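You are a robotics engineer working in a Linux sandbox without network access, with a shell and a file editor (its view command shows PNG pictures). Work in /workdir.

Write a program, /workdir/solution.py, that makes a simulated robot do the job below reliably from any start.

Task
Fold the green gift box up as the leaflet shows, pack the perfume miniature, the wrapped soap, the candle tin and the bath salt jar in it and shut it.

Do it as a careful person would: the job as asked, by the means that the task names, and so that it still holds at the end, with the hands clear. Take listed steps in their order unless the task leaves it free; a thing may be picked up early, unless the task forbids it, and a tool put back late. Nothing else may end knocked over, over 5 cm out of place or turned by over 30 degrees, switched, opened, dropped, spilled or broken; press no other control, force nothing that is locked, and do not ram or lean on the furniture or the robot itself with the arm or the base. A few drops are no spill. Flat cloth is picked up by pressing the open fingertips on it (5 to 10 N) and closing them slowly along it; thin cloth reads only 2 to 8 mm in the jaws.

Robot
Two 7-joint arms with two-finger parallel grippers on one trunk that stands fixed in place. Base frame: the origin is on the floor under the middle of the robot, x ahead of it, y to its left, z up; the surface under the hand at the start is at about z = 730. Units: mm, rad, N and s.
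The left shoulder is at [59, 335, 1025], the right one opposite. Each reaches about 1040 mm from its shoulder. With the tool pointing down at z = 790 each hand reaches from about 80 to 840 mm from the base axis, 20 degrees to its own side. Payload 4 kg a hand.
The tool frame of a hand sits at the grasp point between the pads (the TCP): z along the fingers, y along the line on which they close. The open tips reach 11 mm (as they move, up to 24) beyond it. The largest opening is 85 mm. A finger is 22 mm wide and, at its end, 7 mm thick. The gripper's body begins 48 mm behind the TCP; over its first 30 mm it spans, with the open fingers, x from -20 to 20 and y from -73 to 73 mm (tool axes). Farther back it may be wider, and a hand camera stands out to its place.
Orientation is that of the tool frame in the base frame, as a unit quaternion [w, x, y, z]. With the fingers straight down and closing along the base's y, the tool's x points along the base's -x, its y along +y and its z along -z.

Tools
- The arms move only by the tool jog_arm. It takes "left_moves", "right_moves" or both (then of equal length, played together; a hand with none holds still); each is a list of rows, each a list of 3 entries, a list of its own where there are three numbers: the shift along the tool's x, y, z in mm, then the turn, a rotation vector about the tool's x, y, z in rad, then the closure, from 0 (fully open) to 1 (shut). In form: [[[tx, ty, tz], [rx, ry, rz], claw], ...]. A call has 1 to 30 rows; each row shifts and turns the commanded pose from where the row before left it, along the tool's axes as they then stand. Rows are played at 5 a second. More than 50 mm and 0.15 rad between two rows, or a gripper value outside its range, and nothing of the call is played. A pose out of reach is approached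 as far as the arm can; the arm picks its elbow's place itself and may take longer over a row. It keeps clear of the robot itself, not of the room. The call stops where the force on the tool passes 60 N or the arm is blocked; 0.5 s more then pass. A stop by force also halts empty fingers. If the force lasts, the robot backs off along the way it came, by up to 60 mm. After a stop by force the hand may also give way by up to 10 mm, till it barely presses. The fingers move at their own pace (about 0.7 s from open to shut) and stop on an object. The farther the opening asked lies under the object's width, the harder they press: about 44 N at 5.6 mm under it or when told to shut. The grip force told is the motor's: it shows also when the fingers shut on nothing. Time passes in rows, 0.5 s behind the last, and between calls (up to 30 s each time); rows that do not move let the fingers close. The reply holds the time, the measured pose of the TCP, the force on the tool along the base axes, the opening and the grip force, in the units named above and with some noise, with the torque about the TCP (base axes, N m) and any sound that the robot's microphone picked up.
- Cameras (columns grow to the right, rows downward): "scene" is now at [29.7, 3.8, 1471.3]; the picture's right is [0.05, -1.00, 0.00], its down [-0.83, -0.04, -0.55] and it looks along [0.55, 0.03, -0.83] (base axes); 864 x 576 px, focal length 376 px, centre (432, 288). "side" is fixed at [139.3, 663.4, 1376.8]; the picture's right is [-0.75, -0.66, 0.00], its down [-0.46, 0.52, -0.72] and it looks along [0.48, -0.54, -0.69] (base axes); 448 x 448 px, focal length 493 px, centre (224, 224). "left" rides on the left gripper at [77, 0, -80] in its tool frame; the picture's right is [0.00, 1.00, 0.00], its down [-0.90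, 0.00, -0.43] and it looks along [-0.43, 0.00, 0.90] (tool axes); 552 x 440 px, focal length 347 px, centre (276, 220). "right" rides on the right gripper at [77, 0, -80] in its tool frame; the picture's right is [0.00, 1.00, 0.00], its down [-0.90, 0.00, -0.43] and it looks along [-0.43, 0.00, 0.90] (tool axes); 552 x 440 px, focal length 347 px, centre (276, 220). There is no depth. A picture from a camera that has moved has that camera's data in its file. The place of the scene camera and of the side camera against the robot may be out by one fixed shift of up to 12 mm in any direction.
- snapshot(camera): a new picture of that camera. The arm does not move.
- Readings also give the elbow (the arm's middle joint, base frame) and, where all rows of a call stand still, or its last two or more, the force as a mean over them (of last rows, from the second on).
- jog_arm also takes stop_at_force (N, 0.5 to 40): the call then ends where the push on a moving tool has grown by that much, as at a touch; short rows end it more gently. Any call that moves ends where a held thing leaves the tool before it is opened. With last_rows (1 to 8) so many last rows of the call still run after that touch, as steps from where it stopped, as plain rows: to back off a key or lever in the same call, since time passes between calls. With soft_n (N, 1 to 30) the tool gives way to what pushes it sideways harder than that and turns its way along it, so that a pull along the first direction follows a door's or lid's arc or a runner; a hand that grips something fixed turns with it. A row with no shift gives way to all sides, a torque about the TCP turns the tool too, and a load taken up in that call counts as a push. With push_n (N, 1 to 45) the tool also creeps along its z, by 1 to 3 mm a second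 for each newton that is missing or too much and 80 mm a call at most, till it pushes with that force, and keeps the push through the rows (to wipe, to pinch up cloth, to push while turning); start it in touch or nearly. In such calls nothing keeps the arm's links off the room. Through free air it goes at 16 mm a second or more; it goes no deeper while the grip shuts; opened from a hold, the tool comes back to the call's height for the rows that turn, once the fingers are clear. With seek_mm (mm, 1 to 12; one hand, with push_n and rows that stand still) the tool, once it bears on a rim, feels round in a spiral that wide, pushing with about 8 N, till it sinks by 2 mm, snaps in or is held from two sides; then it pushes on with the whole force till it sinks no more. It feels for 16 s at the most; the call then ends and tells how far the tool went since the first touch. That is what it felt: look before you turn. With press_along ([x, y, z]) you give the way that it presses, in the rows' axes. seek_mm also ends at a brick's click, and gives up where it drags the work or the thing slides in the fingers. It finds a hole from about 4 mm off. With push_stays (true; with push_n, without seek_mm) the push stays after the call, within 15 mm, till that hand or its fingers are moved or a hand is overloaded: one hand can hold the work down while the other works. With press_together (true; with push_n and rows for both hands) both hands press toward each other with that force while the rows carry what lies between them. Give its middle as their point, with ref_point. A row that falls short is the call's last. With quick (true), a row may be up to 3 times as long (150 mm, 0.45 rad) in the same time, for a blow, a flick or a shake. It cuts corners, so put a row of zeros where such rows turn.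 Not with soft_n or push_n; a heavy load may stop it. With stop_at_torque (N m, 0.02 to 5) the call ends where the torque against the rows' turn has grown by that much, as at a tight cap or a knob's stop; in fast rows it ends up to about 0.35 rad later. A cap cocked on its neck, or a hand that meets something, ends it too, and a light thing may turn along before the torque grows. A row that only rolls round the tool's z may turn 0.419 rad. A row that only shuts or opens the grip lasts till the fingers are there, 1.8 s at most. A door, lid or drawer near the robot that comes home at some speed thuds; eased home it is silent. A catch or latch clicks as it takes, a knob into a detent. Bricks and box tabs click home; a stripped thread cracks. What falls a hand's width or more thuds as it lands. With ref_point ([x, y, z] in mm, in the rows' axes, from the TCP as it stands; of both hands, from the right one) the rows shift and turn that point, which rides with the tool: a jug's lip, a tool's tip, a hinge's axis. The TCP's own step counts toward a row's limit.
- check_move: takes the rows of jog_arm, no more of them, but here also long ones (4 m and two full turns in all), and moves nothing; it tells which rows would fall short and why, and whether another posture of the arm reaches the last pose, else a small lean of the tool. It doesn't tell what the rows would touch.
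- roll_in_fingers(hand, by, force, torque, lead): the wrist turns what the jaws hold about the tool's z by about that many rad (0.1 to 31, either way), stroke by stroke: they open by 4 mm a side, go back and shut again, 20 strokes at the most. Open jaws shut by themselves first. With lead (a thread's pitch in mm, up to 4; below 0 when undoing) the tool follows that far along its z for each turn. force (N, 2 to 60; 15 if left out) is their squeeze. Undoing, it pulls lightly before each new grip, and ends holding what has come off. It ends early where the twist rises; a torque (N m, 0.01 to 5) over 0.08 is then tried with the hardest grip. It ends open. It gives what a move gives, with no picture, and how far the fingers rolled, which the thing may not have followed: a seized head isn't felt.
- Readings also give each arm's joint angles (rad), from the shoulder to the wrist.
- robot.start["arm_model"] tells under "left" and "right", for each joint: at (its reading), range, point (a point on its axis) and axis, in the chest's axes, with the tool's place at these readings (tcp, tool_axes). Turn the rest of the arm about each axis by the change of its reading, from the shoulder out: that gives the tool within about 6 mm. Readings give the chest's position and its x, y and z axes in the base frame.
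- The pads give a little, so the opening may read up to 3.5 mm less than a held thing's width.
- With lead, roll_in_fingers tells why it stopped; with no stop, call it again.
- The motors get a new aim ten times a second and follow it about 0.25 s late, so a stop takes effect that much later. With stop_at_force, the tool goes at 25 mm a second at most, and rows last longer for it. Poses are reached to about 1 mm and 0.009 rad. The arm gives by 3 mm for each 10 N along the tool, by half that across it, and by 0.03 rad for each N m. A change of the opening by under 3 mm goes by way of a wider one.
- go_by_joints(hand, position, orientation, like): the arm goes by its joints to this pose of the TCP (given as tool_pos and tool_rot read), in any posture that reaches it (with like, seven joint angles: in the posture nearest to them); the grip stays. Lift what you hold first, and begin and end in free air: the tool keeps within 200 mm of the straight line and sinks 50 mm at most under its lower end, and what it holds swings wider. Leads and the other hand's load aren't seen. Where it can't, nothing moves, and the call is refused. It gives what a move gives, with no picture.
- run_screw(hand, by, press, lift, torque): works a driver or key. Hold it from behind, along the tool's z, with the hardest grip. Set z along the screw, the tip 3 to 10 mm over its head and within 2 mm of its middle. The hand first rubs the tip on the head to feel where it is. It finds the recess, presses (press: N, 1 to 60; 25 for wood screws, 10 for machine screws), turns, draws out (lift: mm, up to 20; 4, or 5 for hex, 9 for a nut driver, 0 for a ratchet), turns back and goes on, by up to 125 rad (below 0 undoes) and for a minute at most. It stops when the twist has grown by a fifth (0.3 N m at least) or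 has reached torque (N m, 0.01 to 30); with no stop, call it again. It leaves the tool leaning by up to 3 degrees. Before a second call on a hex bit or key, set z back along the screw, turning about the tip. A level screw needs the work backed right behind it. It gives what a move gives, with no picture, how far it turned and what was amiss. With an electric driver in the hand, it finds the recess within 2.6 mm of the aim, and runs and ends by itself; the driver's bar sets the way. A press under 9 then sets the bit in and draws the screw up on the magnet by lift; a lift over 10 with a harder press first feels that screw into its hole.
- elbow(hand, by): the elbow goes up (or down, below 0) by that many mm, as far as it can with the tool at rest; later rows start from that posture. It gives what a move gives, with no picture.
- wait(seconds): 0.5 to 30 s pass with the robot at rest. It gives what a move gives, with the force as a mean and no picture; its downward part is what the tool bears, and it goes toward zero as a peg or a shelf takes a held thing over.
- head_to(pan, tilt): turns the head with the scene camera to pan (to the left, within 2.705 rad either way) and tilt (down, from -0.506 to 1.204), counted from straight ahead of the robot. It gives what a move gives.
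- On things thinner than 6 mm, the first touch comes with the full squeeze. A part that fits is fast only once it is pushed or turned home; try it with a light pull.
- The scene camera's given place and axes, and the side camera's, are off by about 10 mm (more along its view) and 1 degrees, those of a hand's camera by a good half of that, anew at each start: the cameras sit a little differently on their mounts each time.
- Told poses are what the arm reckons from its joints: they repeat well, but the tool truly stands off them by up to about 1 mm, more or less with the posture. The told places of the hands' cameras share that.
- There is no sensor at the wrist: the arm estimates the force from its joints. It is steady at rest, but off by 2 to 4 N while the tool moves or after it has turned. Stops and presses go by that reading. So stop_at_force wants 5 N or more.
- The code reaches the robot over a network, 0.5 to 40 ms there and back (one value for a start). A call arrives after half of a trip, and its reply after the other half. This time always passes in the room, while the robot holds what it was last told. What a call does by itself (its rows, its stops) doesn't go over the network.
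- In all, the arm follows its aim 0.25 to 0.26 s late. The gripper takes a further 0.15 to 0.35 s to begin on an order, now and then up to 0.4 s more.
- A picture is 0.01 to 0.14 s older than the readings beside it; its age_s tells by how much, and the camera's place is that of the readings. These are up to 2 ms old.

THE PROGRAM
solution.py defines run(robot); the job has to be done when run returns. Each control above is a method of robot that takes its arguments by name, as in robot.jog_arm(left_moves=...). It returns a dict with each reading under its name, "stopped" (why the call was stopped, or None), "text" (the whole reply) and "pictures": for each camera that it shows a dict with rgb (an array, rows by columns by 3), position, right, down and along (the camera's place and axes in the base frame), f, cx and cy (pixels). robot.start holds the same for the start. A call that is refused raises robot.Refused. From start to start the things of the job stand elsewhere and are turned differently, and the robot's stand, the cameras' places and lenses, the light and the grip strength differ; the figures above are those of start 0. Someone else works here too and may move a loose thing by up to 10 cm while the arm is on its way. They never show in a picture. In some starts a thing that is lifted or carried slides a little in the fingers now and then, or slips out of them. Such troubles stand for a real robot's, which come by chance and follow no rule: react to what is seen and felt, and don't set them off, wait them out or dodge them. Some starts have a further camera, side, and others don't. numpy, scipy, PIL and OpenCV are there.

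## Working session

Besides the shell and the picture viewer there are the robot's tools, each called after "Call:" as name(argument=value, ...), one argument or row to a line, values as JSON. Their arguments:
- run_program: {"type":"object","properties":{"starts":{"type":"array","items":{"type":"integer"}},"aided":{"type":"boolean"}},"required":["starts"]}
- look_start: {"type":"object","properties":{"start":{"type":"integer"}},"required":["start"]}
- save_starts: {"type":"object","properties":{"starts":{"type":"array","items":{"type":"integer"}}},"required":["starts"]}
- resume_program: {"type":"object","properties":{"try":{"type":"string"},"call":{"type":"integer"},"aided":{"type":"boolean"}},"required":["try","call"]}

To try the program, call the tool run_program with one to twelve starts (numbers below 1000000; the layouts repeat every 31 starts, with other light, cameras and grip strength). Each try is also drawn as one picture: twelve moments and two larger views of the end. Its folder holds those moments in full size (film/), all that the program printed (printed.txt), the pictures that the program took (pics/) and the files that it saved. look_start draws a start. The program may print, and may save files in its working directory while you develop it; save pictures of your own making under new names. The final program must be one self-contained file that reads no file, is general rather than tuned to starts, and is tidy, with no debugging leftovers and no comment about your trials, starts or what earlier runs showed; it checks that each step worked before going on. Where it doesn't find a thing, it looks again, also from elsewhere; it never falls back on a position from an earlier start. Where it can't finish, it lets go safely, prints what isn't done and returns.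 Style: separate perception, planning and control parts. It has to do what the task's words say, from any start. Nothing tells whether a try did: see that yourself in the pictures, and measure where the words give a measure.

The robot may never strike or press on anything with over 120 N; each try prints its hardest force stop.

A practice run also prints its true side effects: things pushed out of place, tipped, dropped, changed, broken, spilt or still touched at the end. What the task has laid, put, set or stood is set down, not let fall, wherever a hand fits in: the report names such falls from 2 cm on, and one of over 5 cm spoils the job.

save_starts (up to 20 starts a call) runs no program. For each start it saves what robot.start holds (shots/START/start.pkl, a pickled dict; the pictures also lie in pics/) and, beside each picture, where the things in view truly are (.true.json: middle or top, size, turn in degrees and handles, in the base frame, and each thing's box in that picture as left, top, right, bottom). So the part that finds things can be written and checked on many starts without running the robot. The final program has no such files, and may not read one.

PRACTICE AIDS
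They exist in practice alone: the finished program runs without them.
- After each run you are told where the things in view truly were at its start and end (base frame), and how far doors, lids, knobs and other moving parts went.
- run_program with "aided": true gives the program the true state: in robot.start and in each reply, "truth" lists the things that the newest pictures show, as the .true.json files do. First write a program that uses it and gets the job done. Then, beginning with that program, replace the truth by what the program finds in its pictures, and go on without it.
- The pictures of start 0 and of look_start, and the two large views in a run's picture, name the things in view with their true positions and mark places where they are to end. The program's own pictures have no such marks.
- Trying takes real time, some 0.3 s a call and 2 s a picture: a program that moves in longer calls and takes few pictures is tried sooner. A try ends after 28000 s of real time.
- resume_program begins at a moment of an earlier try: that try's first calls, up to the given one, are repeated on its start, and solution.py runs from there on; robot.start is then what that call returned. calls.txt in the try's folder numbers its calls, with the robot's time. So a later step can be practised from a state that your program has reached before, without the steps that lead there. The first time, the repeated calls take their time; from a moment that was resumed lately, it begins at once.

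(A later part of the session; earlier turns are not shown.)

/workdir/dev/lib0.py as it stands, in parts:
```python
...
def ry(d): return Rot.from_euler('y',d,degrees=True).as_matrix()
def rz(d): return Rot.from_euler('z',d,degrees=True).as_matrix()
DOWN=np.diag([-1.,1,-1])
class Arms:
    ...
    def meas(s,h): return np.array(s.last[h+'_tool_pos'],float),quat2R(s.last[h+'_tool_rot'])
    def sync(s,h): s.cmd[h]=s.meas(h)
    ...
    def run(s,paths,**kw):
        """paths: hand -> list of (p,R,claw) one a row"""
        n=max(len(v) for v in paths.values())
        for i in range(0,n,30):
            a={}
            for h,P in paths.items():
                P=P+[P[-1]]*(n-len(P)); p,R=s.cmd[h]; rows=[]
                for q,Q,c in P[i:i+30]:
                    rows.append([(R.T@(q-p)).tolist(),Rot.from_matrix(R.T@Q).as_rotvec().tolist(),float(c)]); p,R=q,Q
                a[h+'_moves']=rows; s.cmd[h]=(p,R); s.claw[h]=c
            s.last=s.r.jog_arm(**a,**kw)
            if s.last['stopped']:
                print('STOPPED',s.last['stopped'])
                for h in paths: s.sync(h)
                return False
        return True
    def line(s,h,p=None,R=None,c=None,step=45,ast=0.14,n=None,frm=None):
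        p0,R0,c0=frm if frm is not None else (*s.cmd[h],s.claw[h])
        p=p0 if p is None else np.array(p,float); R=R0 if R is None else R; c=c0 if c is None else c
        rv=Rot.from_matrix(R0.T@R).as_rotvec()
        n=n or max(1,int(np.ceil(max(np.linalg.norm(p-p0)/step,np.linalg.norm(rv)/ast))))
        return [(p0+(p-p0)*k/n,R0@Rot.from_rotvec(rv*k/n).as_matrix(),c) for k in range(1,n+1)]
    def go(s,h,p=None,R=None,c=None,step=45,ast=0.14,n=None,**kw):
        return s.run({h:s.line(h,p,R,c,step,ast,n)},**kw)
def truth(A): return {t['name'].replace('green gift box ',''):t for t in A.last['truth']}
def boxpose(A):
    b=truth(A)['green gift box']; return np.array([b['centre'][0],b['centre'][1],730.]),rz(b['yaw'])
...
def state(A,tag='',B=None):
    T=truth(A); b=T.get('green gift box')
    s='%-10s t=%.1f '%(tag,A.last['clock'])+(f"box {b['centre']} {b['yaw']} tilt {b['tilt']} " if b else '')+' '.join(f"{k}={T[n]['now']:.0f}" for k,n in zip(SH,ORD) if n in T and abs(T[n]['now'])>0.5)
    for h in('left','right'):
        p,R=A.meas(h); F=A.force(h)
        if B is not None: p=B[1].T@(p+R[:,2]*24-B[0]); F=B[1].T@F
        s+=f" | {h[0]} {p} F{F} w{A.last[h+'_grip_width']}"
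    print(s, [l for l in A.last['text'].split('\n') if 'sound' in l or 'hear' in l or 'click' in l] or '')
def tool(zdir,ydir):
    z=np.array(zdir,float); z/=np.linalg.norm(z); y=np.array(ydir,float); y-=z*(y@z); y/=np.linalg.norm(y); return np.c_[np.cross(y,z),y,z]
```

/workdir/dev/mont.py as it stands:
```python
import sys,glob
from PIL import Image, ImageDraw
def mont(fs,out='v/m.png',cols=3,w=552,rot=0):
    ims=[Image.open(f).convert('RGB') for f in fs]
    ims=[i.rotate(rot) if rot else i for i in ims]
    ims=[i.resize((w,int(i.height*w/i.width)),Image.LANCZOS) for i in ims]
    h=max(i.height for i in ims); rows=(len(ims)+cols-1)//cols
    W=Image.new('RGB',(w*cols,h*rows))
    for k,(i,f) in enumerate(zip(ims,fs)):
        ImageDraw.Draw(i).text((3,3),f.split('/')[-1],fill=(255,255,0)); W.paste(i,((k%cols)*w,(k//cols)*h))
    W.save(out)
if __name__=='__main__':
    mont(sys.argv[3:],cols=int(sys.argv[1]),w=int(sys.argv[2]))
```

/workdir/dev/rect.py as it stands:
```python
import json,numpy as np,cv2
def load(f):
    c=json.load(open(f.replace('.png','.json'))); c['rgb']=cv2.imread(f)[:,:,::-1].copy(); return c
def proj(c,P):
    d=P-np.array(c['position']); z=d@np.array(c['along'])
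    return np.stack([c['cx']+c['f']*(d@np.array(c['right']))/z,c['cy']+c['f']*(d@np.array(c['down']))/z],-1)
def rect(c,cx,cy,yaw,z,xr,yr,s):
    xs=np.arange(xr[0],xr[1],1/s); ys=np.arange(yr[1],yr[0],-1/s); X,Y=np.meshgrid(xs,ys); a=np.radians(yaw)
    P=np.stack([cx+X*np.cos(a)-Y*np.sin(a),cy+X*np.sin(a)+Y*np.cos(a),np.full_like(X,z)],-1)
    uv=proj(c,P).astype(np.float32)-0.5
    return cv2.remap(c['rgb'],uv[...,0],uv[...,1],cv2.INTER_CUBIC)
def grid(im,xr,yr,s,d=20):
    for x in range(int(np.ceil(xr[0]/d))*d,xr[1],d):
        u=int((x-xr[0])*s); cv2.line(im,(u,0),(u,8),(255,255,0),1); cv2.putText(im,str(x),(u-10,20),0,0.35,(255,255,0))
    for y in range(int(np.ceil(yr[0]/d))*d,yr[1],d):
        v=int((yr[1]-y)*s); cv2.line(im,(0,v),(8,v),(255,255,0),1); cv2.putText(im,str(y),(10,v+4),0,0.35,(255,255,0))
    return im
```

View /workdir/v/a.png

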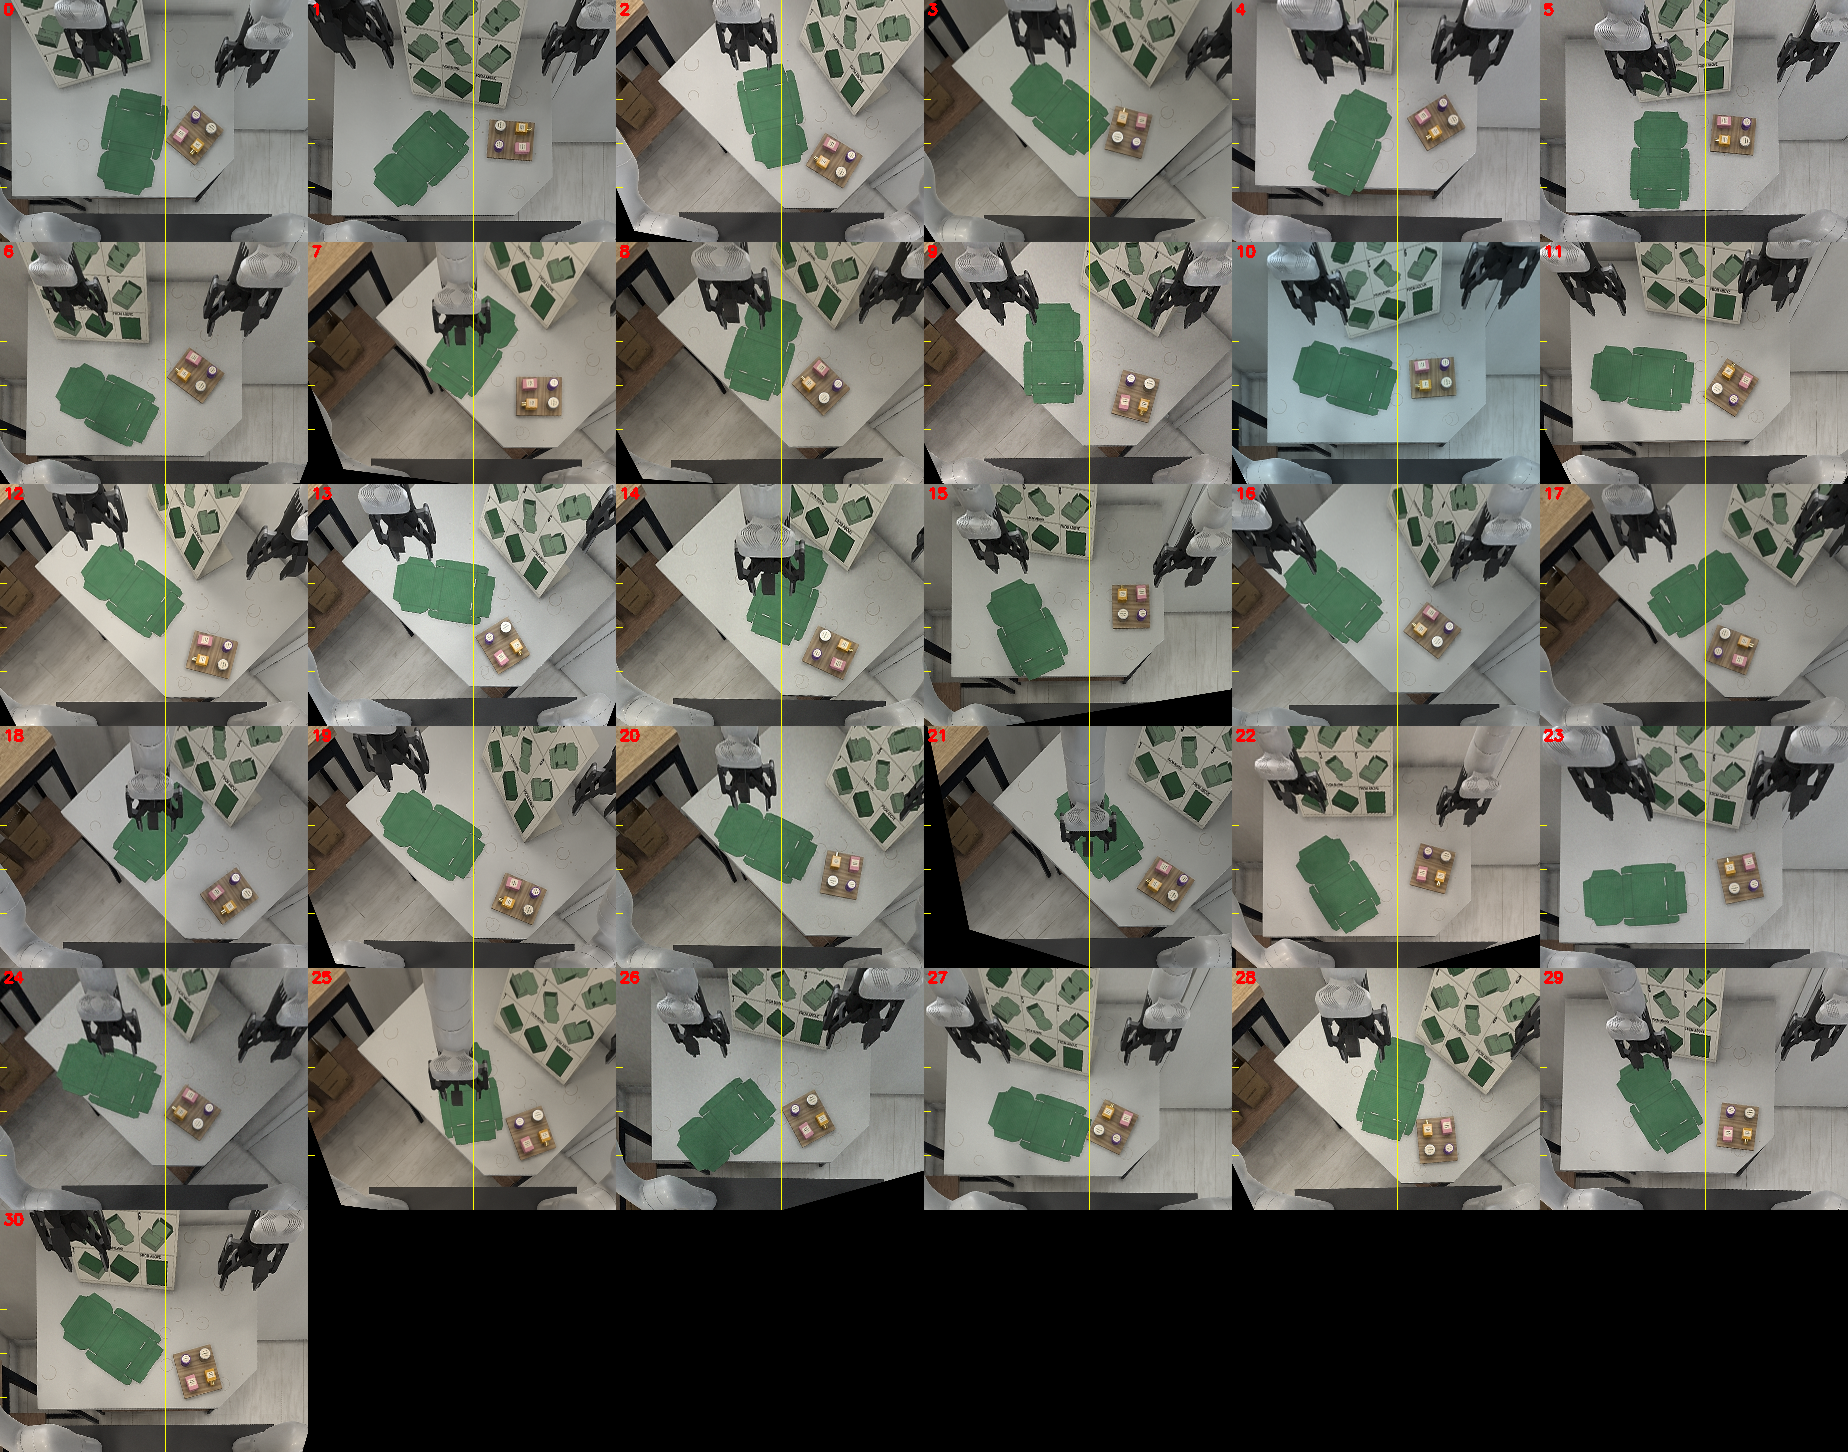

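```bash
cd /workdir; cat >> dev/lib0.py <<'E'
import builtins
_log=open('log.txt','w')
def print(*a,**k): builtins.print(*a,file=_log,flush=True,**k)
E
cat > dev/e3.py <<'E'
def run(robot):
    A=Arms(robot)
    # gripper outline
    Rc=tool([0,-1,0],[1,0,0])
    Rc=Rc@ry(25.5)
    A.run({'left':A.line('left',np.array([480,170,1000])-Rc@np.array([77,0,-80]),Rc),'right':A.line('right',[480,-200,930],rz(90)@DOWN)})
    for c in (0,0.5,1):
        A.go('right',c=c,n=5); robot.snapshot(camera='left'); print(A.last['right_tool_pos'],A.last['right_tool_rot'],A.last['right_grip_width'])
    A.go('right',R=DOWN); robot.snapshot(camera='left'); print(A.last['right_tool_pos'],A.last['right_tool_rot'])
    A.run({'left':A.line('left',[450,400,1050],DOWN,c=0),'right':A.line('right',[450,-330,1050],c=1)})
    robot.snapshot(camera='scene'); A.last=robot.wait(seconds=0.5)
    B=boxpose(A); print(list(truth(A))); W=lambda *v:B[0]+B[1]@np.array(v,float)
    g=np.array([0,30,0.])
    R0=rz(35)@DOWN
    A.go('left',W(0,30,25),R0); state(A,'above',B)
    A.go('left',W(0,30,11),step=3); state(A,'press',B)
    yaw=truth(A)['green gift box']['yaw']
    p=np.array([440,190,741.])+rz(-90)@g
    A.go('left',p,rz(-90-yaw)@R0,step=10,ast=0.06); state(A,'moved')
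    A.go('left',p+[0,0,200],c=1); state(A,'up')
    A.go('left',[450,400,1050],DOWN)
    robot.snapshot(camera='scene'); A.last=robot.wait(seconds=0.5); print(list(truth(A)))
E
cat dev/lib0.py dev/e3.py > solution.py
```

```text
(no output)
```

Call:
run_program(
  starts=[22],
  aided=true,
)

```text
start 22: the program ran to its end; ended at 27 s after 19 calls; force stops 0; side effects: none; picture: runs/005_start22/film.png
truly, at the start (base frame, mm): green gift box middle [383.0, 244.0, 731.0], turned -58.0 degrees; perfume miniature middle [448.0, -196.0, 749.0], turned 75.0 degrees; green gift box inside top [384.0, 245.0, 733.0], turned -58.0 degrees; wrapped soap middle [470.0, -114.0, 749.0], turned 79.0 degrees; candle tin middle [544.0, -222.0, 750.0], turned 75.0 degrees; bath salt jar middle [566.0, -141.0, 751.0], turned 75.0 degrees; goods board middle [505.0, -168.0, 734.0], turned 75.0 degrees; green gift box lid middle [541.0, 342.0, 731.0], turned to 0.0 degrees (shut 90.0, open 0.0); green gift box right lid wing middle [599.0, 254.0, 731.0], turned to 0.0 degrees (shut 90.0, open 0.0); green gift box back wall middle [464.0, 295.0, 731.0], turned to -0.0 degrees (shut 90.0, open 0.0); green gift box right back ear middle [525.0, 196.0, 731.0], turned to 0.0 degrees (shut 90.0, open 0.0); green gift box lid flap middle [614.0, 388.0, 731.0], turned to 0.0 degrees (shut 90.0, open 0.0); green gift box left lid wing middle [487.0, 434.0, 731.0], turned to 0.0 degrees (shut 90.0, open 0.0); green gift box left back ear middle [403.0, 392.0, 731.0], turned to 0.0 degrees (shut 90.0, open 0.0); green gift box right side middle [444.0, 146.0, 731.0], turned to 0.0 degrees (shut 90.0, open 0.0); gift box leaflet middle [848.0, 229.0, 863.0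], turned -90.0 degrees
truly, at the end (base frame, mm): green gift box middle [383.0, 244.0, 731.0], turned -58.0 degrees; perfume miniature middle [448.0, -196.0, 749.0], turned 75.0 degrees; green gift box inside top [384.0, 245.0, 733.0], turned -58.0 degrees; wrapped soap middle [470.0, -114.0, 749.0], turned 79.0 degrees; candle tin middle [544.0, -222.0, 750.0], turned 75.0 degrees; bath salt jar middle [566.0, -141.0, 751.0], turned 75.0 degrees; goods board middle [505.0, -168.0, 734.0], turned 75.0 degrees; green gift box left back ear middle [403.0, 392.0, 731.0], turned to 0.0 degrees (shut 90.0, open 0.0); green gift box left side middle [322.0, 342.0, 731.0], turned to 0.0 degrees (shut 90.0, open 0.0); green gift box left lid wing middle [487.0, 434.0, 731.0], turned to 0.0 degrees (shut 90.0, open 0.0); green gift box back wall middle [464.0, 295.0, 731.0], turned to -0.0 degrees (shut 90.0, open 0.0); green gift box lid middle [541.0, 342.0, 731.0], turned to 0.0 degrees (shut 90.0, open 0.0); green gift box left front ear middle [240.0, 291.0, 731.0], turned to 0.0 degrees (shut 90.0, open 0.0); green gift box lid flap middle [614.0, 388.0, 731.0], turned to 0.0 degrees (shut 90.0, open 0.0); green gift box front wall middle [302.0, 193.0, 731.0], turned to -0.0 degrees (shut 90.0, open 0.0)
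truly, parts that move: green gift box lid turns from 90 (shut) to 0 (open) degrees: 0 at the start, 0 to 0 on the way, 0 at the end; green gift box right lid wing turns from 90 (shut) to 0 (open) degrees: 0 at the start, 0 to 0 on the way, 0 at the end; green gift box back wall turns from 90 (shut) to 0 (open) degrees: -0 at the start, -0 to -0 on the way, -0 at the end; green gift box right back ear turns from 90 (shut) to 0 (open) degrees: 0 at the start, 0 to 0 on the way, 0 at the end; green gift box lid flap turns from 90 (shut) to 0 (open) degrees: 0 at the start, 0 to 0 on the way, 0 at the end; green gift box left lid wing turns from 90 (shut) to 0 (open) degrees: 0 at the start, 0 to 0 on the way, 0 at the end; green gift box left back ear turns from 90 (shut) to 0 (open) degrees: 0 at the start, 0 to 0 on the way, 0 at the end; green gift box right side turns from 90 (shut) to 0 (open) degrees: 0 at the start, 0 to 0 on the way, 0 at the end
```

```bash
cd /workdir; cat runs/005_start22/log.txt; python3 dev/mont.py 2 700 $(ls runs/005_start22/pics/*left.png | tail -4); cat $(ls runs/005_start22/pics/*left.json | tail -1)
```

```text
[482.3, -197.8, 933.8] [0.002, -0.632, 0.775, 0.0] 85.3
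[482.2, -197.8, 933.8] [0.002, -0.633, 0.774, 0.0] 42.4
[482.2, -197.8, 933.8] [0.002, -0.633, 0.774, 0.0] 0.0
[482.6, -198.2, 934.0] [0.001, 0.101, 0.995, -0.003]
['green gift box', 'perfume miniature', 'inside', 'wrapped soap', 'candle tin', 'bath salt jar', 'goods board', 'left back ear', 'left side', 'left lid wing', 'back wall', 'lid', 'left front ear', 'lid flap', 'front wall']
above      t=18.5 box [383.0, 244.0, 731.0] -58.0 tilt 0  | l [-103.3  -19.5   49. ] F[-0.7 -0.4 -0.3] w85.3 | r [ 500.4 -261.3  299.8] F[0.7 0.4 0. ] w0.0 
press      t=20.1 box [383.0, 244.0, 731.0] -58.0 tilt 0  | l [-106.8  -20.4   35.8] F[-0.5 -1.4 -0.7] w85.3 | r [ 500.4 -261.3  299.7] F[-0.2  0.7 -0.5] w0.0 
moved      t=22.6 box [383.0, 244.0, 731.0] -58.0 tilt 0  | l [391.2 272.7 764.9] F[-0.9 -0.3 -1. ] w85.3 | r [ 426.5 -318.7 1053.7] F[ 0.5  1.7 -0.4] w0.0 
up         t=24.1 box [383.0, 244.0, 731.0] -58.0 tilt 0  | l [432.9 242.4 958.1] F[-2.2  0.6 -1. ] w0.0 | r [ 426.5 -318.7 1053.7] F[ 1.2  1.  -1.3] w0.0 
['green gift box', 'perfume miniature', 'inside', 'wrapped soap', 'candle tin', 'bath salt jar', 'goods board', 'left back ear', 'left side', 'left lid wing', 'back wall', 'lid', 'left front ear', 'lid flap', 'front wall']
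{"position": [458.9, 217.3, 1009.4], "right": [0.9397, 0.3052, -0.1548], "down": [0.2097, -0.1561, 0.9652], "along": [0.2705, -0.9394, -0.2107], "f": 346.8, "cx": 276.0, "cy": 220.0, "age_s": 0.079}
```

View /workdir/v/m.png

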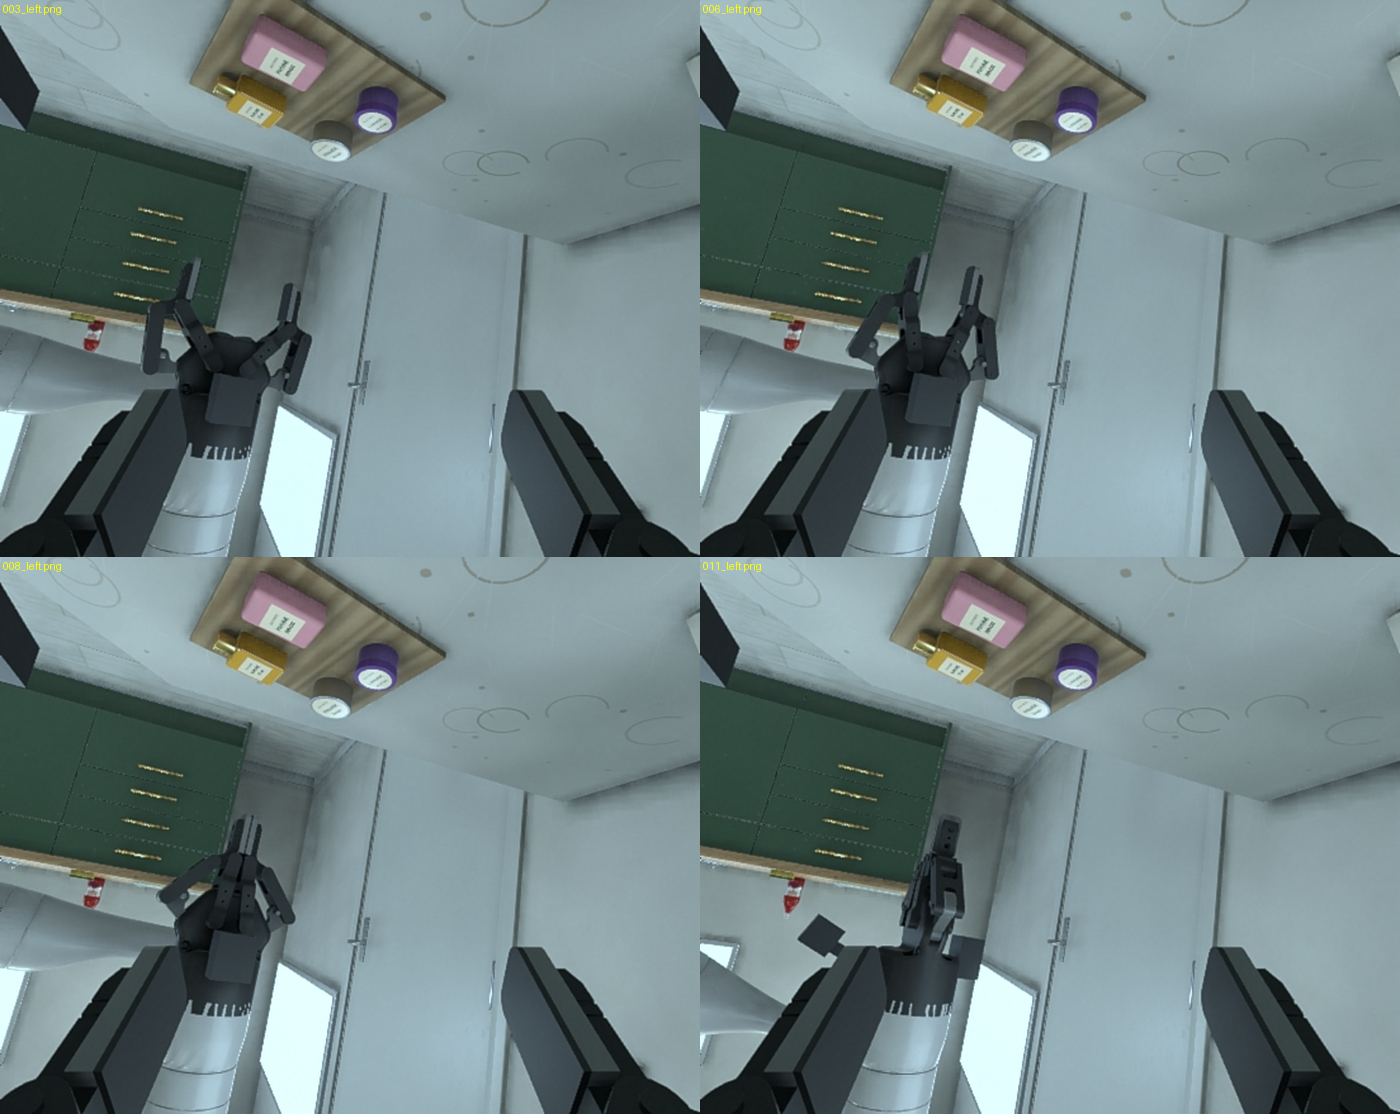

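```bash
cd /workdir; python3 - <<'E'
import sys; sys.path.insert(0,'dev')
from rect import *
from scipy.spatial.transform import Rotation as Rot
def q2R(q): return Rot.from_quat([q[1],q[2],q[3],q[0]]).as_matrix()
ims=[];s=3
for n,p,q,ax in ((3,[482.3,-197.8,933.8],[0.002,-0.632,0.775,0],1),(6,[482.3,-197.8,933.8],[0.002,-0.632,0.775,0],1),(8,[482.3,-197.8,933.8],[0.002,-0.632,0.775,0],1),(11,[482.6,-198.2,934.0],[0.001,0.101,0.995,-0.003],0)):
    c=load('runs/005_start22/pics/%03d_left.png'%n); R=q2R(q)
    xr=(-80,80) if ax else (-80,120); yr=(-170,40)
    X,Y=np.meshgrid(np.arange(*xr,1/s),np.arange(yr[1],yr[0],-1/s))
    P=np.array(p)+X[...,None]*R[:,ax]+Y[...,None]*R[:,2]
    uv=proj(c,P).astype(np.float32)-.5
    a=cv2.remap(c['rgb'],uv[...,0],uv[...,1],cv2.INTER_CUBIC); a=(255*(a/255.)**0.6).astype(np.uint8)
    ims.append(grid(a,xr,yr,s))
cv2.imwrite('v/a.png',np.hstack(ims)[:,:,::-1])
E
```

```text
(no output)
```

View /workdir/v/a.png

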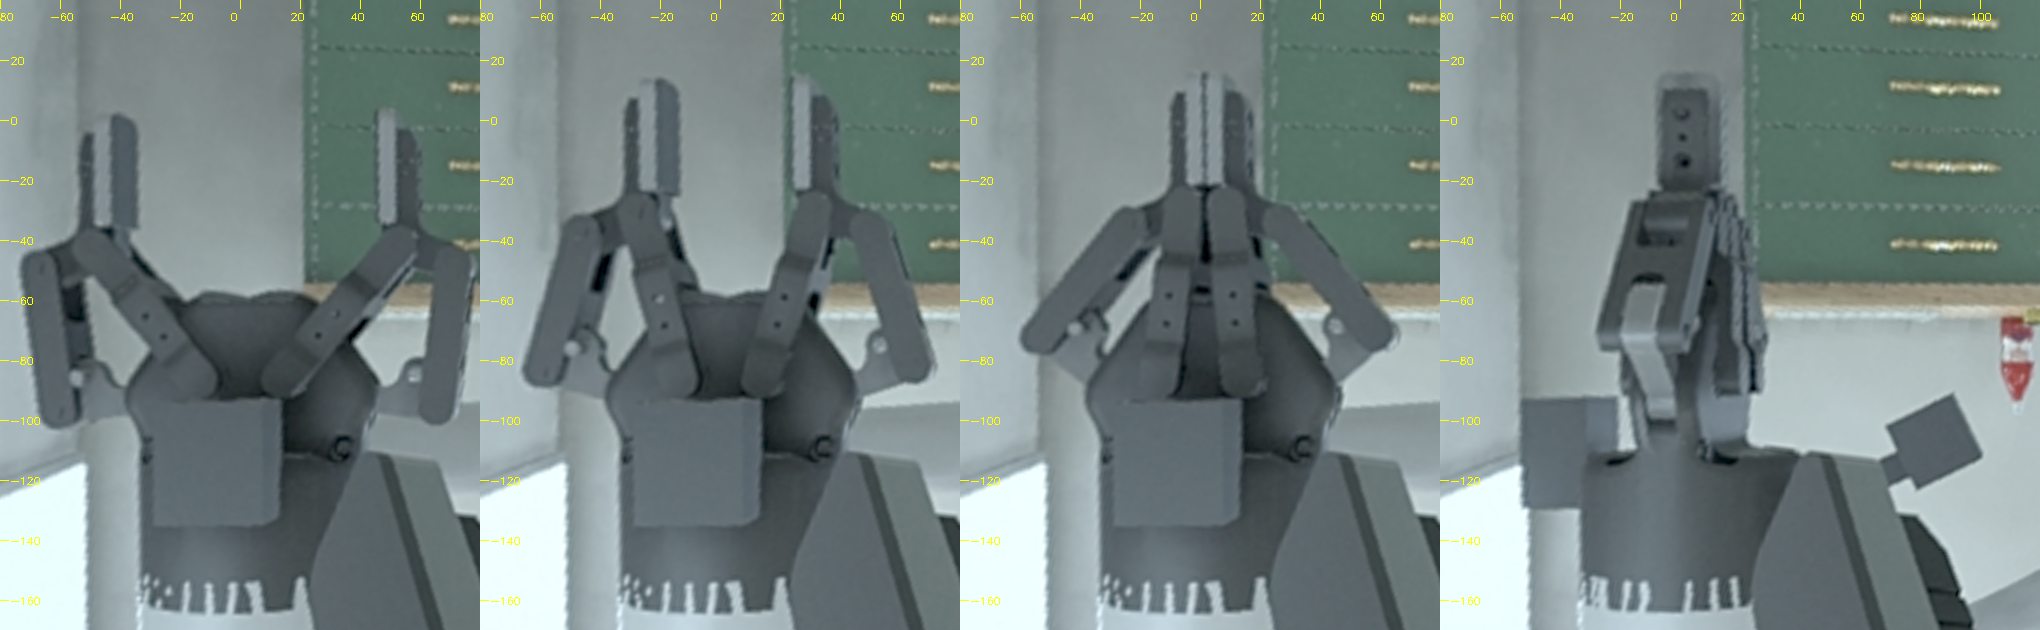

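```bash
cd /workdir; python3 - <<'E'
s=open('dev/lib0.py').read()
s=s.replace("""                return False
        return True
""","""                return False
            for h in paths:
                p,R=s.meas(h); e=np.linalg.norm(p-s.cmd[h][0]); ea=Rot.from_matrix(R.T@s.cmd[h][1]).magnitude()
                if e>15 or ea>0.1:
                    print('SHORT',h,e,ea,s.last['text'].split('head pan')[1]); s.sync(h)
        return True
""")
s=s.replace("print('STOPPED',s.last['stopped'])","print('STOPPED',s.last['stopped'][:90])")
s+='''
def yawed(A,h,p,psi,c=None,psi0=None):
    """path to a vertical pose, turning the way that the wrist allows"""
    p0,R0=A.cmd[h]; a0=np.degrees(np.arctan2(-R0[1,0],-R0[0,0])); a0=a0-360 if a0>40 else a0
    n=max(1,int(abs(psi-a0)/60)+1); out=[]; f=(p0,R0,A.claw[h])
    for k in range(1,n+1):
        seg=A.line(h,p0+(np.array(p)-p0)*k/n,rz(a0+(psi-a0)*k/n)@DOWN,c,frm=f); out+=seg; f=seg[-1]
    return out
'''
open('dev/lib0.py','w').write(s)
E
cat > dev/e3.py <<'E'
def run(robot):
    A=Arms(robot)
    A.run({'left':A.line('left',[600,520,1100],DOWN,c=0),'right':A.line('right',[450,-330,1050],c=1)})
    robot.snapshot(camera='scene'); A.last=robot.wait(seconds=0.5)
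    B=boxpose(A); print(list(truth(A))); W=lambda *v:B[0]+B[1]@np.array(v,float)
    g=np.array([0,30,0.])
    R0=rz(0)@DOWN
    A.go('left',W(0,30,25),R0); state(A,'above',B)
    A.go('left',W(0,30,11),step=3); state(A,'press',B)
    yaw=truth(A)['green gift box']['yaw']
    p=np.array([430,170,741.])+rz(-90)@g
    A.go('left',p,rz(-90-yaw)@R0,step=10,ast=0.06); state(A,'moved')
    A.go('left',p+[0,0,200],c=1); state(A,'up')
    A.run({'left':yawed(A,'left',[450,480,1050],-90),'right':yawed(A,'right',[450,-330,1050],-270)})
    print(A.last['text'])
    robot.snapshot(camera='scene'); A.last=robot.wait(seconds=0.5); print(list(truth(A)))
E
cat dev/lib0.py dev/e3.py > solution.py
```

```text
(no output)
```

Call:
run_program(
  starts=[22],
  aided=true,
)

```text
start 22: the program crashed; ended at 14 s after 9 calls; force stops 0; side effects: none; picture: runs/006_start22/film.png
truly, at the start (base frame, mm): green gift box middle [383.0, 244.0, 731.0], turned -58.0 degrees; perfume miniature middle [448.0, -196.0, 749.0], turned 75.0 degrees; green gift box inside top [384.0, 245.0, 733.0], turned -58.0 degrees; wrapped soap middle [470.0, -114.0, 749.0], turned 79.0 degrees; candle tin middle [544.0, -222.0, 750.0], turned 75.0 degrees; bath salt jar middle [566.0, -141.0, 751.0], turned 75.0 degrees; goods board middle [505.0, -168.0, 734.0], turned 75.0 degrees; green gift box lid middle [541.0, 342.0, 731.0], turned to 0.0 degrees (shut 90.0, open 0.0); green gift box right lid wing middle [599.0, 254.0, 731.0], turned to 0.0 degrees (shut 90.0, open 0.0); green gift box back wall middle [464.0, 295.0, 731.0], turned to -0.0 degrees (shut 90.0, open 0.0); green gift box right back ear middle [525.0, 196.0, 731.0], turned to 0.0 degrees (shut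 90.0, open 0.0); green gift box lid flap middle [614.0, 388.0, 731.0], turned to 0.0 degrees (shut 90.0, open 0.0); green gift box left lid wing middle [487.0, 434.0, 731.0], turned to 0.0 degrees (shut 90.0, open 0.0); green gift box left back ear middle [403.0, 392.0, 731.0], turned to 0.0 degrees (shut 90.0, open 0.0); green gift box right side middle [444.0, 146.0, 731.0], turned to 0.0 degrees (shut 90.0, open 0.0); gift box leaflet middle [848.0, 229.0, 863.0], turned -90.0 degrees
truly, at the end (base frame, mm): green gift box middle [427.0, 190.0, 731.0], turned -66.0 degrees; perfume miniature middle [448.0, -196.0, 749.0], turned 75.0 degrees; green gift box inside top [429.0, 191.0, 733.0], turned -66.0 degrees; wrapped soap middle [470.0, -114.0, 749.0], turned 79.0 degrees; candle tin middle [544.0, -222.0, 750.0], turned 75.0 degrees; bath salt jar middle [566.0, -141.0, 751.0], turned 75.0 degrees; green gift box left back ear middle [467.0, 334.0, 732.0], turned to 0.2 degrees (shut 90.0, open 0.0); green gift box left side middle [380.0, 296.0, 732.0], turned to 0.2 degrees (shut 90.0, open 0.0); green gift box left lid wing middle [556.0, 365.0, 732.0], turned to 0.0 degrees (shut 90.0, open 0.0); green gift box back wall middle [515.0, 229.0, 732.0], turned to 0.0 degrees (shut 90.0, open 0.0); green gift box lid middle [597.0, 267.0, 732.0], turned to -0.0 degrees (shut 90.0, open 0.0); green gift box left front ear middle [292.0, 256.0, 732.0], turned to 0.0 degrees (shut 90.0, open 0.0); green gift box front wall middle [340.0, 151.0, 732.0], turned to 0.1 degrees (shut 90.0, open 0.0); green gift box lid flap middle [676.0, 302.0, 731.0], turned to 0.0 degrees (shut 90.0, open 0.0); goods board middle [505.0, -168.0, 734.0], turned 75.0 degrees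; green gift box wall top middle [320.0, 142.0, 732.0], turned to 0.0 degrees (shut 90.0, open 0.0)
truly, parts that move: green gift box lid turns from 90 (shut) to 0 (open) degrees: 0 at the start, -0.1 to 0 on the way, -0 at the end; green gift box right lid wing turns from 90 (shut) to 0 (open) degrees: 0 at the start, 0 to 0 on the way, 0 at the end; green gift box back wall turns from 90 (shut) to 0 (open) degrees: -0 at the start, -0 to 0.1 on the way, 0 at the end; green gift box right back ear turns from 90 (shut) to 0 (open) degrees: 0 at the start, 0 to 0.3 on the way, 0.3 at the end; green gift box lid flap turns from 90 (shut) to 0 (open) degrees: 0 at the start, 0 to 0 on the way, 0 at the end; green gift box left lid wing turns from 90 (shut) to 0 (open) degrees: 0 at the start, 0 to 0 on the way, 0 at the end; green gift box left back ear turns from 90 (shut) to 0 (open) degrees: 0 at the start, 0 to 0.2 on the way, 0.2 at the end; green gift box right side turns from 90 (shut) to 0 (open) degrees: 0 at the start, 0 to 0.3 on the way, 0.3 at the end
Traceback (most recent call last):
  File "solution.py", line 84, in run
    A.run({'left':yawed(A,'left',[450,480,1050],-90),'right':yawed(A,'right',[450,-330,1050],-270)})
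    ~~~~~^^^^^^^^^^^^^^^^^^^^^^^^^^^^^^^^^^^^^^^^^^^^^^^^^^^^^^^^^^^^^^^^^^^^^^^^^^^^^^^^^^^^^^^^^^^
  File "solution.py", line 27, in run
    s.last=s.r.jog_arm(**a,**kw)
           ~~~~~~~~~~~^^^^^^^^^^
Refused: row 1 steps farther than a row can; nothing moved
```

```bash
cd /workdir; d=$(ls -d runs/* | tail -1); cat $d/log.txt; tail -3 $d/calls.txt
```

```text
['green gift box', 'perfume miniature', 'inside', 'wrapped soap', 'candle tin', 'bath salt jar', 'goods board', 'lid flap', 'left lid wing', 'lid', 'left back ear']
above      t=6.0 box [383.0, 244.0, 731.0] -58.0 tilt 0  | l [-0.  29.8  0.4] F[-0.8 -1.8 -1.7] w85.3 | r [ 522.1 -247.4  296. ] F[-0.8  0.  -0.8] w0.0 
press      t=7.6 box [383.0, 244.0, 731.0] -58.0 tilt 0  | l [  0.1  30.4 -10.2] F[-1.3 -1.7  6.3] w85.6 | r [ 522.1 -247.4  296. ] F[-0.5  0.4 -0.6] w0.0 
moved      t=10.3 box [427.0, 190.0, 731.0] -66.0 tilt 0  | l [459.6 170.6 743.6] F[-3.3  2.6  5.7] w85.6 | r [ 449.7 -329.8 1050. ] F[-0.5  0.3  0.5] w0.0 
up         t=12.0 box [427.0, 190.0, 731.0] -66.0 tilt 0  | l [459.5 169.8 940.9] F[-1.7 -0.8 -1.4] w0.0 | r [ 449.8 -329.9 1049.9] F[-0.3 -0.3  0.1] w0.0 
SHORT left 148.11309867800352 0.4564087486376296 , tilt: [0.265, 0.913]
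SHORT right 0.46904157598231627 2.9163038305592996 , tilt: [0.265, 0.913]
6 10.3 s jog_arm
7 12.0 s jog_arm
8 13.9 s jog_arm
```

```bash
cd /workdir; sed -i "s/s.last\['text'\].split('head pan')\[1\]/[l for l in s.last['text'].split('\\\\n') if ': [' not in l and 'grip_' not in l]/" dev/lib0.py; grep -n SHORT dev/lib0.py
cat > dev/e3.py <<'E'
def run(robot):
    A=Arms(robot)
    P={'left':yawed(A,'left',[450,480,1050],-90),'right':yawed(A,'right',[450,-330,1050],-270)}
    print({k:len(v) for k,v in P.items()})
    A.run({k:v[:30] for k,v in P.items()})
    print(A.last['text'])
E
cat dev/lib0.py dev/e3.py > solution.py
```

```text
35:                    print('SHORT',h,e,ea,[l for l in s.last['text'].split('\n') if ': [' not in l and 'grip_' not in l]); s.sync(h)
```

Call:
resume_program(
  try="runs/006_start22",
  call=7,
  aided=true,
)

```text
start 22: the program ran to its end; ended at 14 s after 1 calls; force stops 0; side effects: none; picture: runs/007_start22/film.png
truly, at the start (base frame, mm): green gift box middle [383.0, 244.0, 731.0], turned -58.0 degrees; perfume miniature middle [448.0, -196.0, 749.0], turned 75.0 degrees; green gift box inside top [384.0, 245.0, 733.0], turned -58.0 degrees; wrapped soap middle [470.0, -114.0, 749.0], turned 79.0 degrees; candle tin middle [544.0, -222.0, 750.0], turned 75.0 degrees; bath salt jar middle [566.0, -141.0, 751.0], turned 75.0 degrees; goods board middle [505.0, -168.0, 734.0], turned 75.0 degrees; green gift box lid middle [541.0, 342.0, 731.0], turned to 0.0 degrees (shut 90.0, open 0.0); green gift box right lid wing middle [599.0, 254.0, 731.0], turned to 0.0 degrees (shut 90.0, open 0.0); green gift box back wall middle [464.0, 295.0, 731.0], turned to -0.0 degrees (shut 90.0, open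 0.0); green gift box right back ear middle [525.0, 196.0, 731.0], turned to 0.0 degrees (shut 90.0, open 0.0); green gift box lid flap middle [614.0, 388.0, 731.0], turned to 0.0 degrees (shut 90.0, open 0.0); green gift box left lid wing middle [487.0, 434.0, 731.0], turned to 0.0 degrees (shut 90.0, open 0.0); green gift box left back ear middle [403.0, 392.0, 731.0], turned to 0.0 degrees (shut 90.0, open 0.0); green gift box right side middle [444.0, 146.0, 731.0], turned to 0.0 degrees (shut 90.0, open 0.0); gift box leaflet middle [848.0, 229.0, 863.0], turned -90.0 degrees
truly, at the end (base frame, mm): green gift box middle [427.0, 190.0, 731.0], turned -66.0 degrees; perfume miniature middle [448.0, -196.0, 749.0], turned 75.0 degrees; green gift box inside top [429.0, 191.0, 733.0], turned -66.0 degrees; wrapped soap middle [470.0, -114.0, 749.0], turned 79.0 degrees; candle tin middle [544.0, -222.0, 750.0], turned 75.0 degrees; bath salt jar middle [566.0, -141.0, 751.0], turned 75.0 degrees; green gift box left back ear middle [467.0, 334.0, 732.0], turned to 0.2 degrees (shut 90.0, open 0.0); green gift box left side middle [380.0, 296.0, 732.0], turned to 0.2 degrees (shut 90.0, open 0.0); green gift box left lid wing middle [556.0, 365.0, 732.0], turned to 0.0 degrees (shut 90.0, open 0.0); green gift box back wall middle [515.0, 229.0, 732.0], turned to 0.0 degrees (shut 90.0, open 0.0); green gift box lid middle [597.0, 267.0, 732.0], turned to -0.0 degrees (shut 90.0, open 0.0); green gift box left front ear middle [292.0, 256.0, 732.0], turned to 0.0 degrees (shut 90.0, open 0.0); green gift box front wall middle [340.0, 151.0, 732.0], turned to 0.1 degrees (shut 90.0, open 0.0); green gift box lid flap middle [676.0, 302.0, 731.0], turned to 0.0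 degrees (shut 90.0, open 0.0); goods board middle [505.0, -168.0, 734.0], turned 75.0 degrees; green gift box wall top middle [320.0, 142.0, 732.0], turned to 0.0 degrees (shut 90.0, open 0.0)
truly, parts that move: green gift box lid turns from 90 (shut) to 0 (open) degrees: 0 at the start, -0.1 to 0 on the way, -0 at the end; green gift box right lid wing turns from 90 (shut) to 0 (open) degrees: 0 at the start, 0 to 0 on the way, 0 at the end; green gift box back wall turns from 90 (shut) to 0 (open) degrees: -0 at the start, -0 to 0.1 on the way, 0 at the end; green gift box right back ear turns from 90 (shut) to 0 (open) degrees: 0 at the start, 0 to 0.3 on the way, 0.3 at the end; green gift box lid flap turns from 90 (shut) to 0 (open) degrees: 0 at the start, 0 to 0 on the way, 0 at the end; green gift box left lid wing turns from 90 (shut) to 0 (open) degrees: 0 at the start, 0 to 0 on the way, 0 at the end; green gift box left back ear turns from 90 (shut) to 0 (open) degrees: 0 at the start, 0 to 0.2 on the way, 0.2 at the end; green gift box right side turns from 90 (shut) to 0 (open) degrees: 0 at the start, 0 to 0.3 on the way, 0.3 at the end
```

```bash
cd /workdir; d=$(ls -d runs/* | tail -1); cat $d/log.txt; tail -3 $d/calls.txt
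```

```text
{'left': 8, 'right': 35}
SHORT left 147.65463081122786 0.4625223797647104 ['clock: 13.9', 'left hand out of reach, approached as far as the arm can: row 5 (row 5: joint 6, 7 at its end (1 is at the shoulder); short by 25.0 mm and 0.07 rad)']
SHORT right 0.4240234879901073 2.920454632560297 ['clock: 13.9', 'left hand out of reach, approached as far as the arm can: row 5 (row 5: joint 6, 7 at its end (1 is at the shoulder); short by 25.0 mm and 0.07 rad)']
clock: 13.9
left_tool_pos: [453.8, 340.8, 1000.9]
left_tool_rot: [0.002, 0.526, 0.85, 0.0]
left_force: [-1.1, -1.2, -0.8]
left_wrist_torque: [0.12, 0.13, 0.13]
left_grip_width: 0.0
left_grip_force: 19.6
left_joint angles: [-0.703, 1.255, -2.129, 1.698, 1.14, 2.046, 3.058]
left_elbow: [354.1, 599.1, 1161.0]
left hand out of reach, approached as far as the arm can: row 5 (row 5: joint 6, 7 at its end (1 is at the shoulder); short by 25.0 mm and 0.07 rad)
right_tool_pos: [449.7, -330.3, 1049.9]
right_tool_rot: [0.001, 0.332, 0.943, -0.001]
right_force: [0.4, 2.1, -0.9]
right_wrist_torque: [-0.41, 0.12, 0.12]
right_grip_width: 0.0
right_grip_force: 18.2
right_joint angles: [-0.553, 0.274, -0.719, 1.599, 0.187, 1.337, 2.274]
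right_elbow: [150.0, -394.1, 1431.2]
left joints allow a turn about the tool's z of: [0.0, -6.283]
right joints allow a turn about the tool's z of: [5.585, -1.745]
chest position: [0.0, -0.0, 1024.9]
chest axes: [[1.0, 0.0, 0.0], [0.0, 1.0, 0.0], [0.0, 0.0, 1.0]]
head pan, tilt: [0.265, 0.913]
6 10.3 s jog_arm
7 12.0 s jog_arm
8 13.9 s jog_arm
```

```bash
cd /workdir; python3 - <<'E'
s=open('dev/lib0.py').read()
s=s.replace("a0=a0-360 if a0>40 else a0","a0=(a0-360 if a0>40 else a0) if h=='right' else (a0+360 if a0<-40 else a0)")
s=s.replace("""                    print('SHORT',h""","""                    bad=True; print('SHORT',h""").replace("""            for h in paths:
                p,R=s.meas(h); e=""","""            bad=False
            for h in paths:
                p,R=s.meas(h); e=""").replace("""s.sync(h)
        return True""","""s.sync(h)
            if bad: return False
        return True""")
open('dev/lib0.py','w').write(s)
E
cat > dev/e4.py <<'E'
def run(robot):
    A=Arms(robot)
    A.run({'left':A.line('left',[520,330,1000],c=1),'right':A.line('right',[520,-330,1000],c=1)})
    robot.snapshot(camera='scene'); A.last=robot.wait(seconds=0.5)
    B=boxpose(A); print(list(truth(A))); W=lambda *v:B[0]+B[1]@np.array(v,float)
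    yaw=truth(A)['green gift box']['yaw']
    A.run({'left':yawed(A,'left',W(-155,0,120),yaw+360),'right':yawed(A,'right',W(90,0,120),yaw-180)})
    RL=A.cmd['left'][1]; RR=B[1]@ry(15)@B[1].T@A.cmd['right'][1]
    A.run({'left':A.line('left',W(-155,0,30)),'right':A.line('right',W(65,0,40),RR)})
    print(A.last['left_joint angles'],A.last['right_joint angles'])
    A.go('right',W(65,0,23),step=4); state(A,'hold',B)
    A.go('left',W(-155,0,23.5),step=2); state(A,'down',B)
    for x in (-148,-146,-145,-144,-143):
        A.go('left',W(x,0,23.5),step=2); state(A,'in %.1f'%x,B)
    r=143-11-96.5
    for a in (3,6,10,15,20,30,45):
        a=np.radians(a)
        A.go('left',W(-96.5-11-r*np.cos(a),0,23.5+r*np.sin(a)*0.8),step=2); state(A,'arc',B)
    for x in (-120,-110,-107.5,-150,-102,-150,-97,-150,-92,-150,-85,-150):
        A.go('left',W(x,0,44),step=6); state(A,'x %.1f'%x,B)
    for t in (2,10,30):
        A.last=robot.wait(seconds=t); state(A,'wait',B)
E
cat dev/lib0.py dev/e4.py > solution.py
cat > dev/log.sh <<'E'
#!/bin/bash
d=$(ls -d /workdir/runs/* | sort -V | tail -1); echo $d; cat $d/log.txt | cut -c1-${1:-260}; tail -1 $d/calls.txt
E
chmod +x dev/log.sh
```

```text
(no output)
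```

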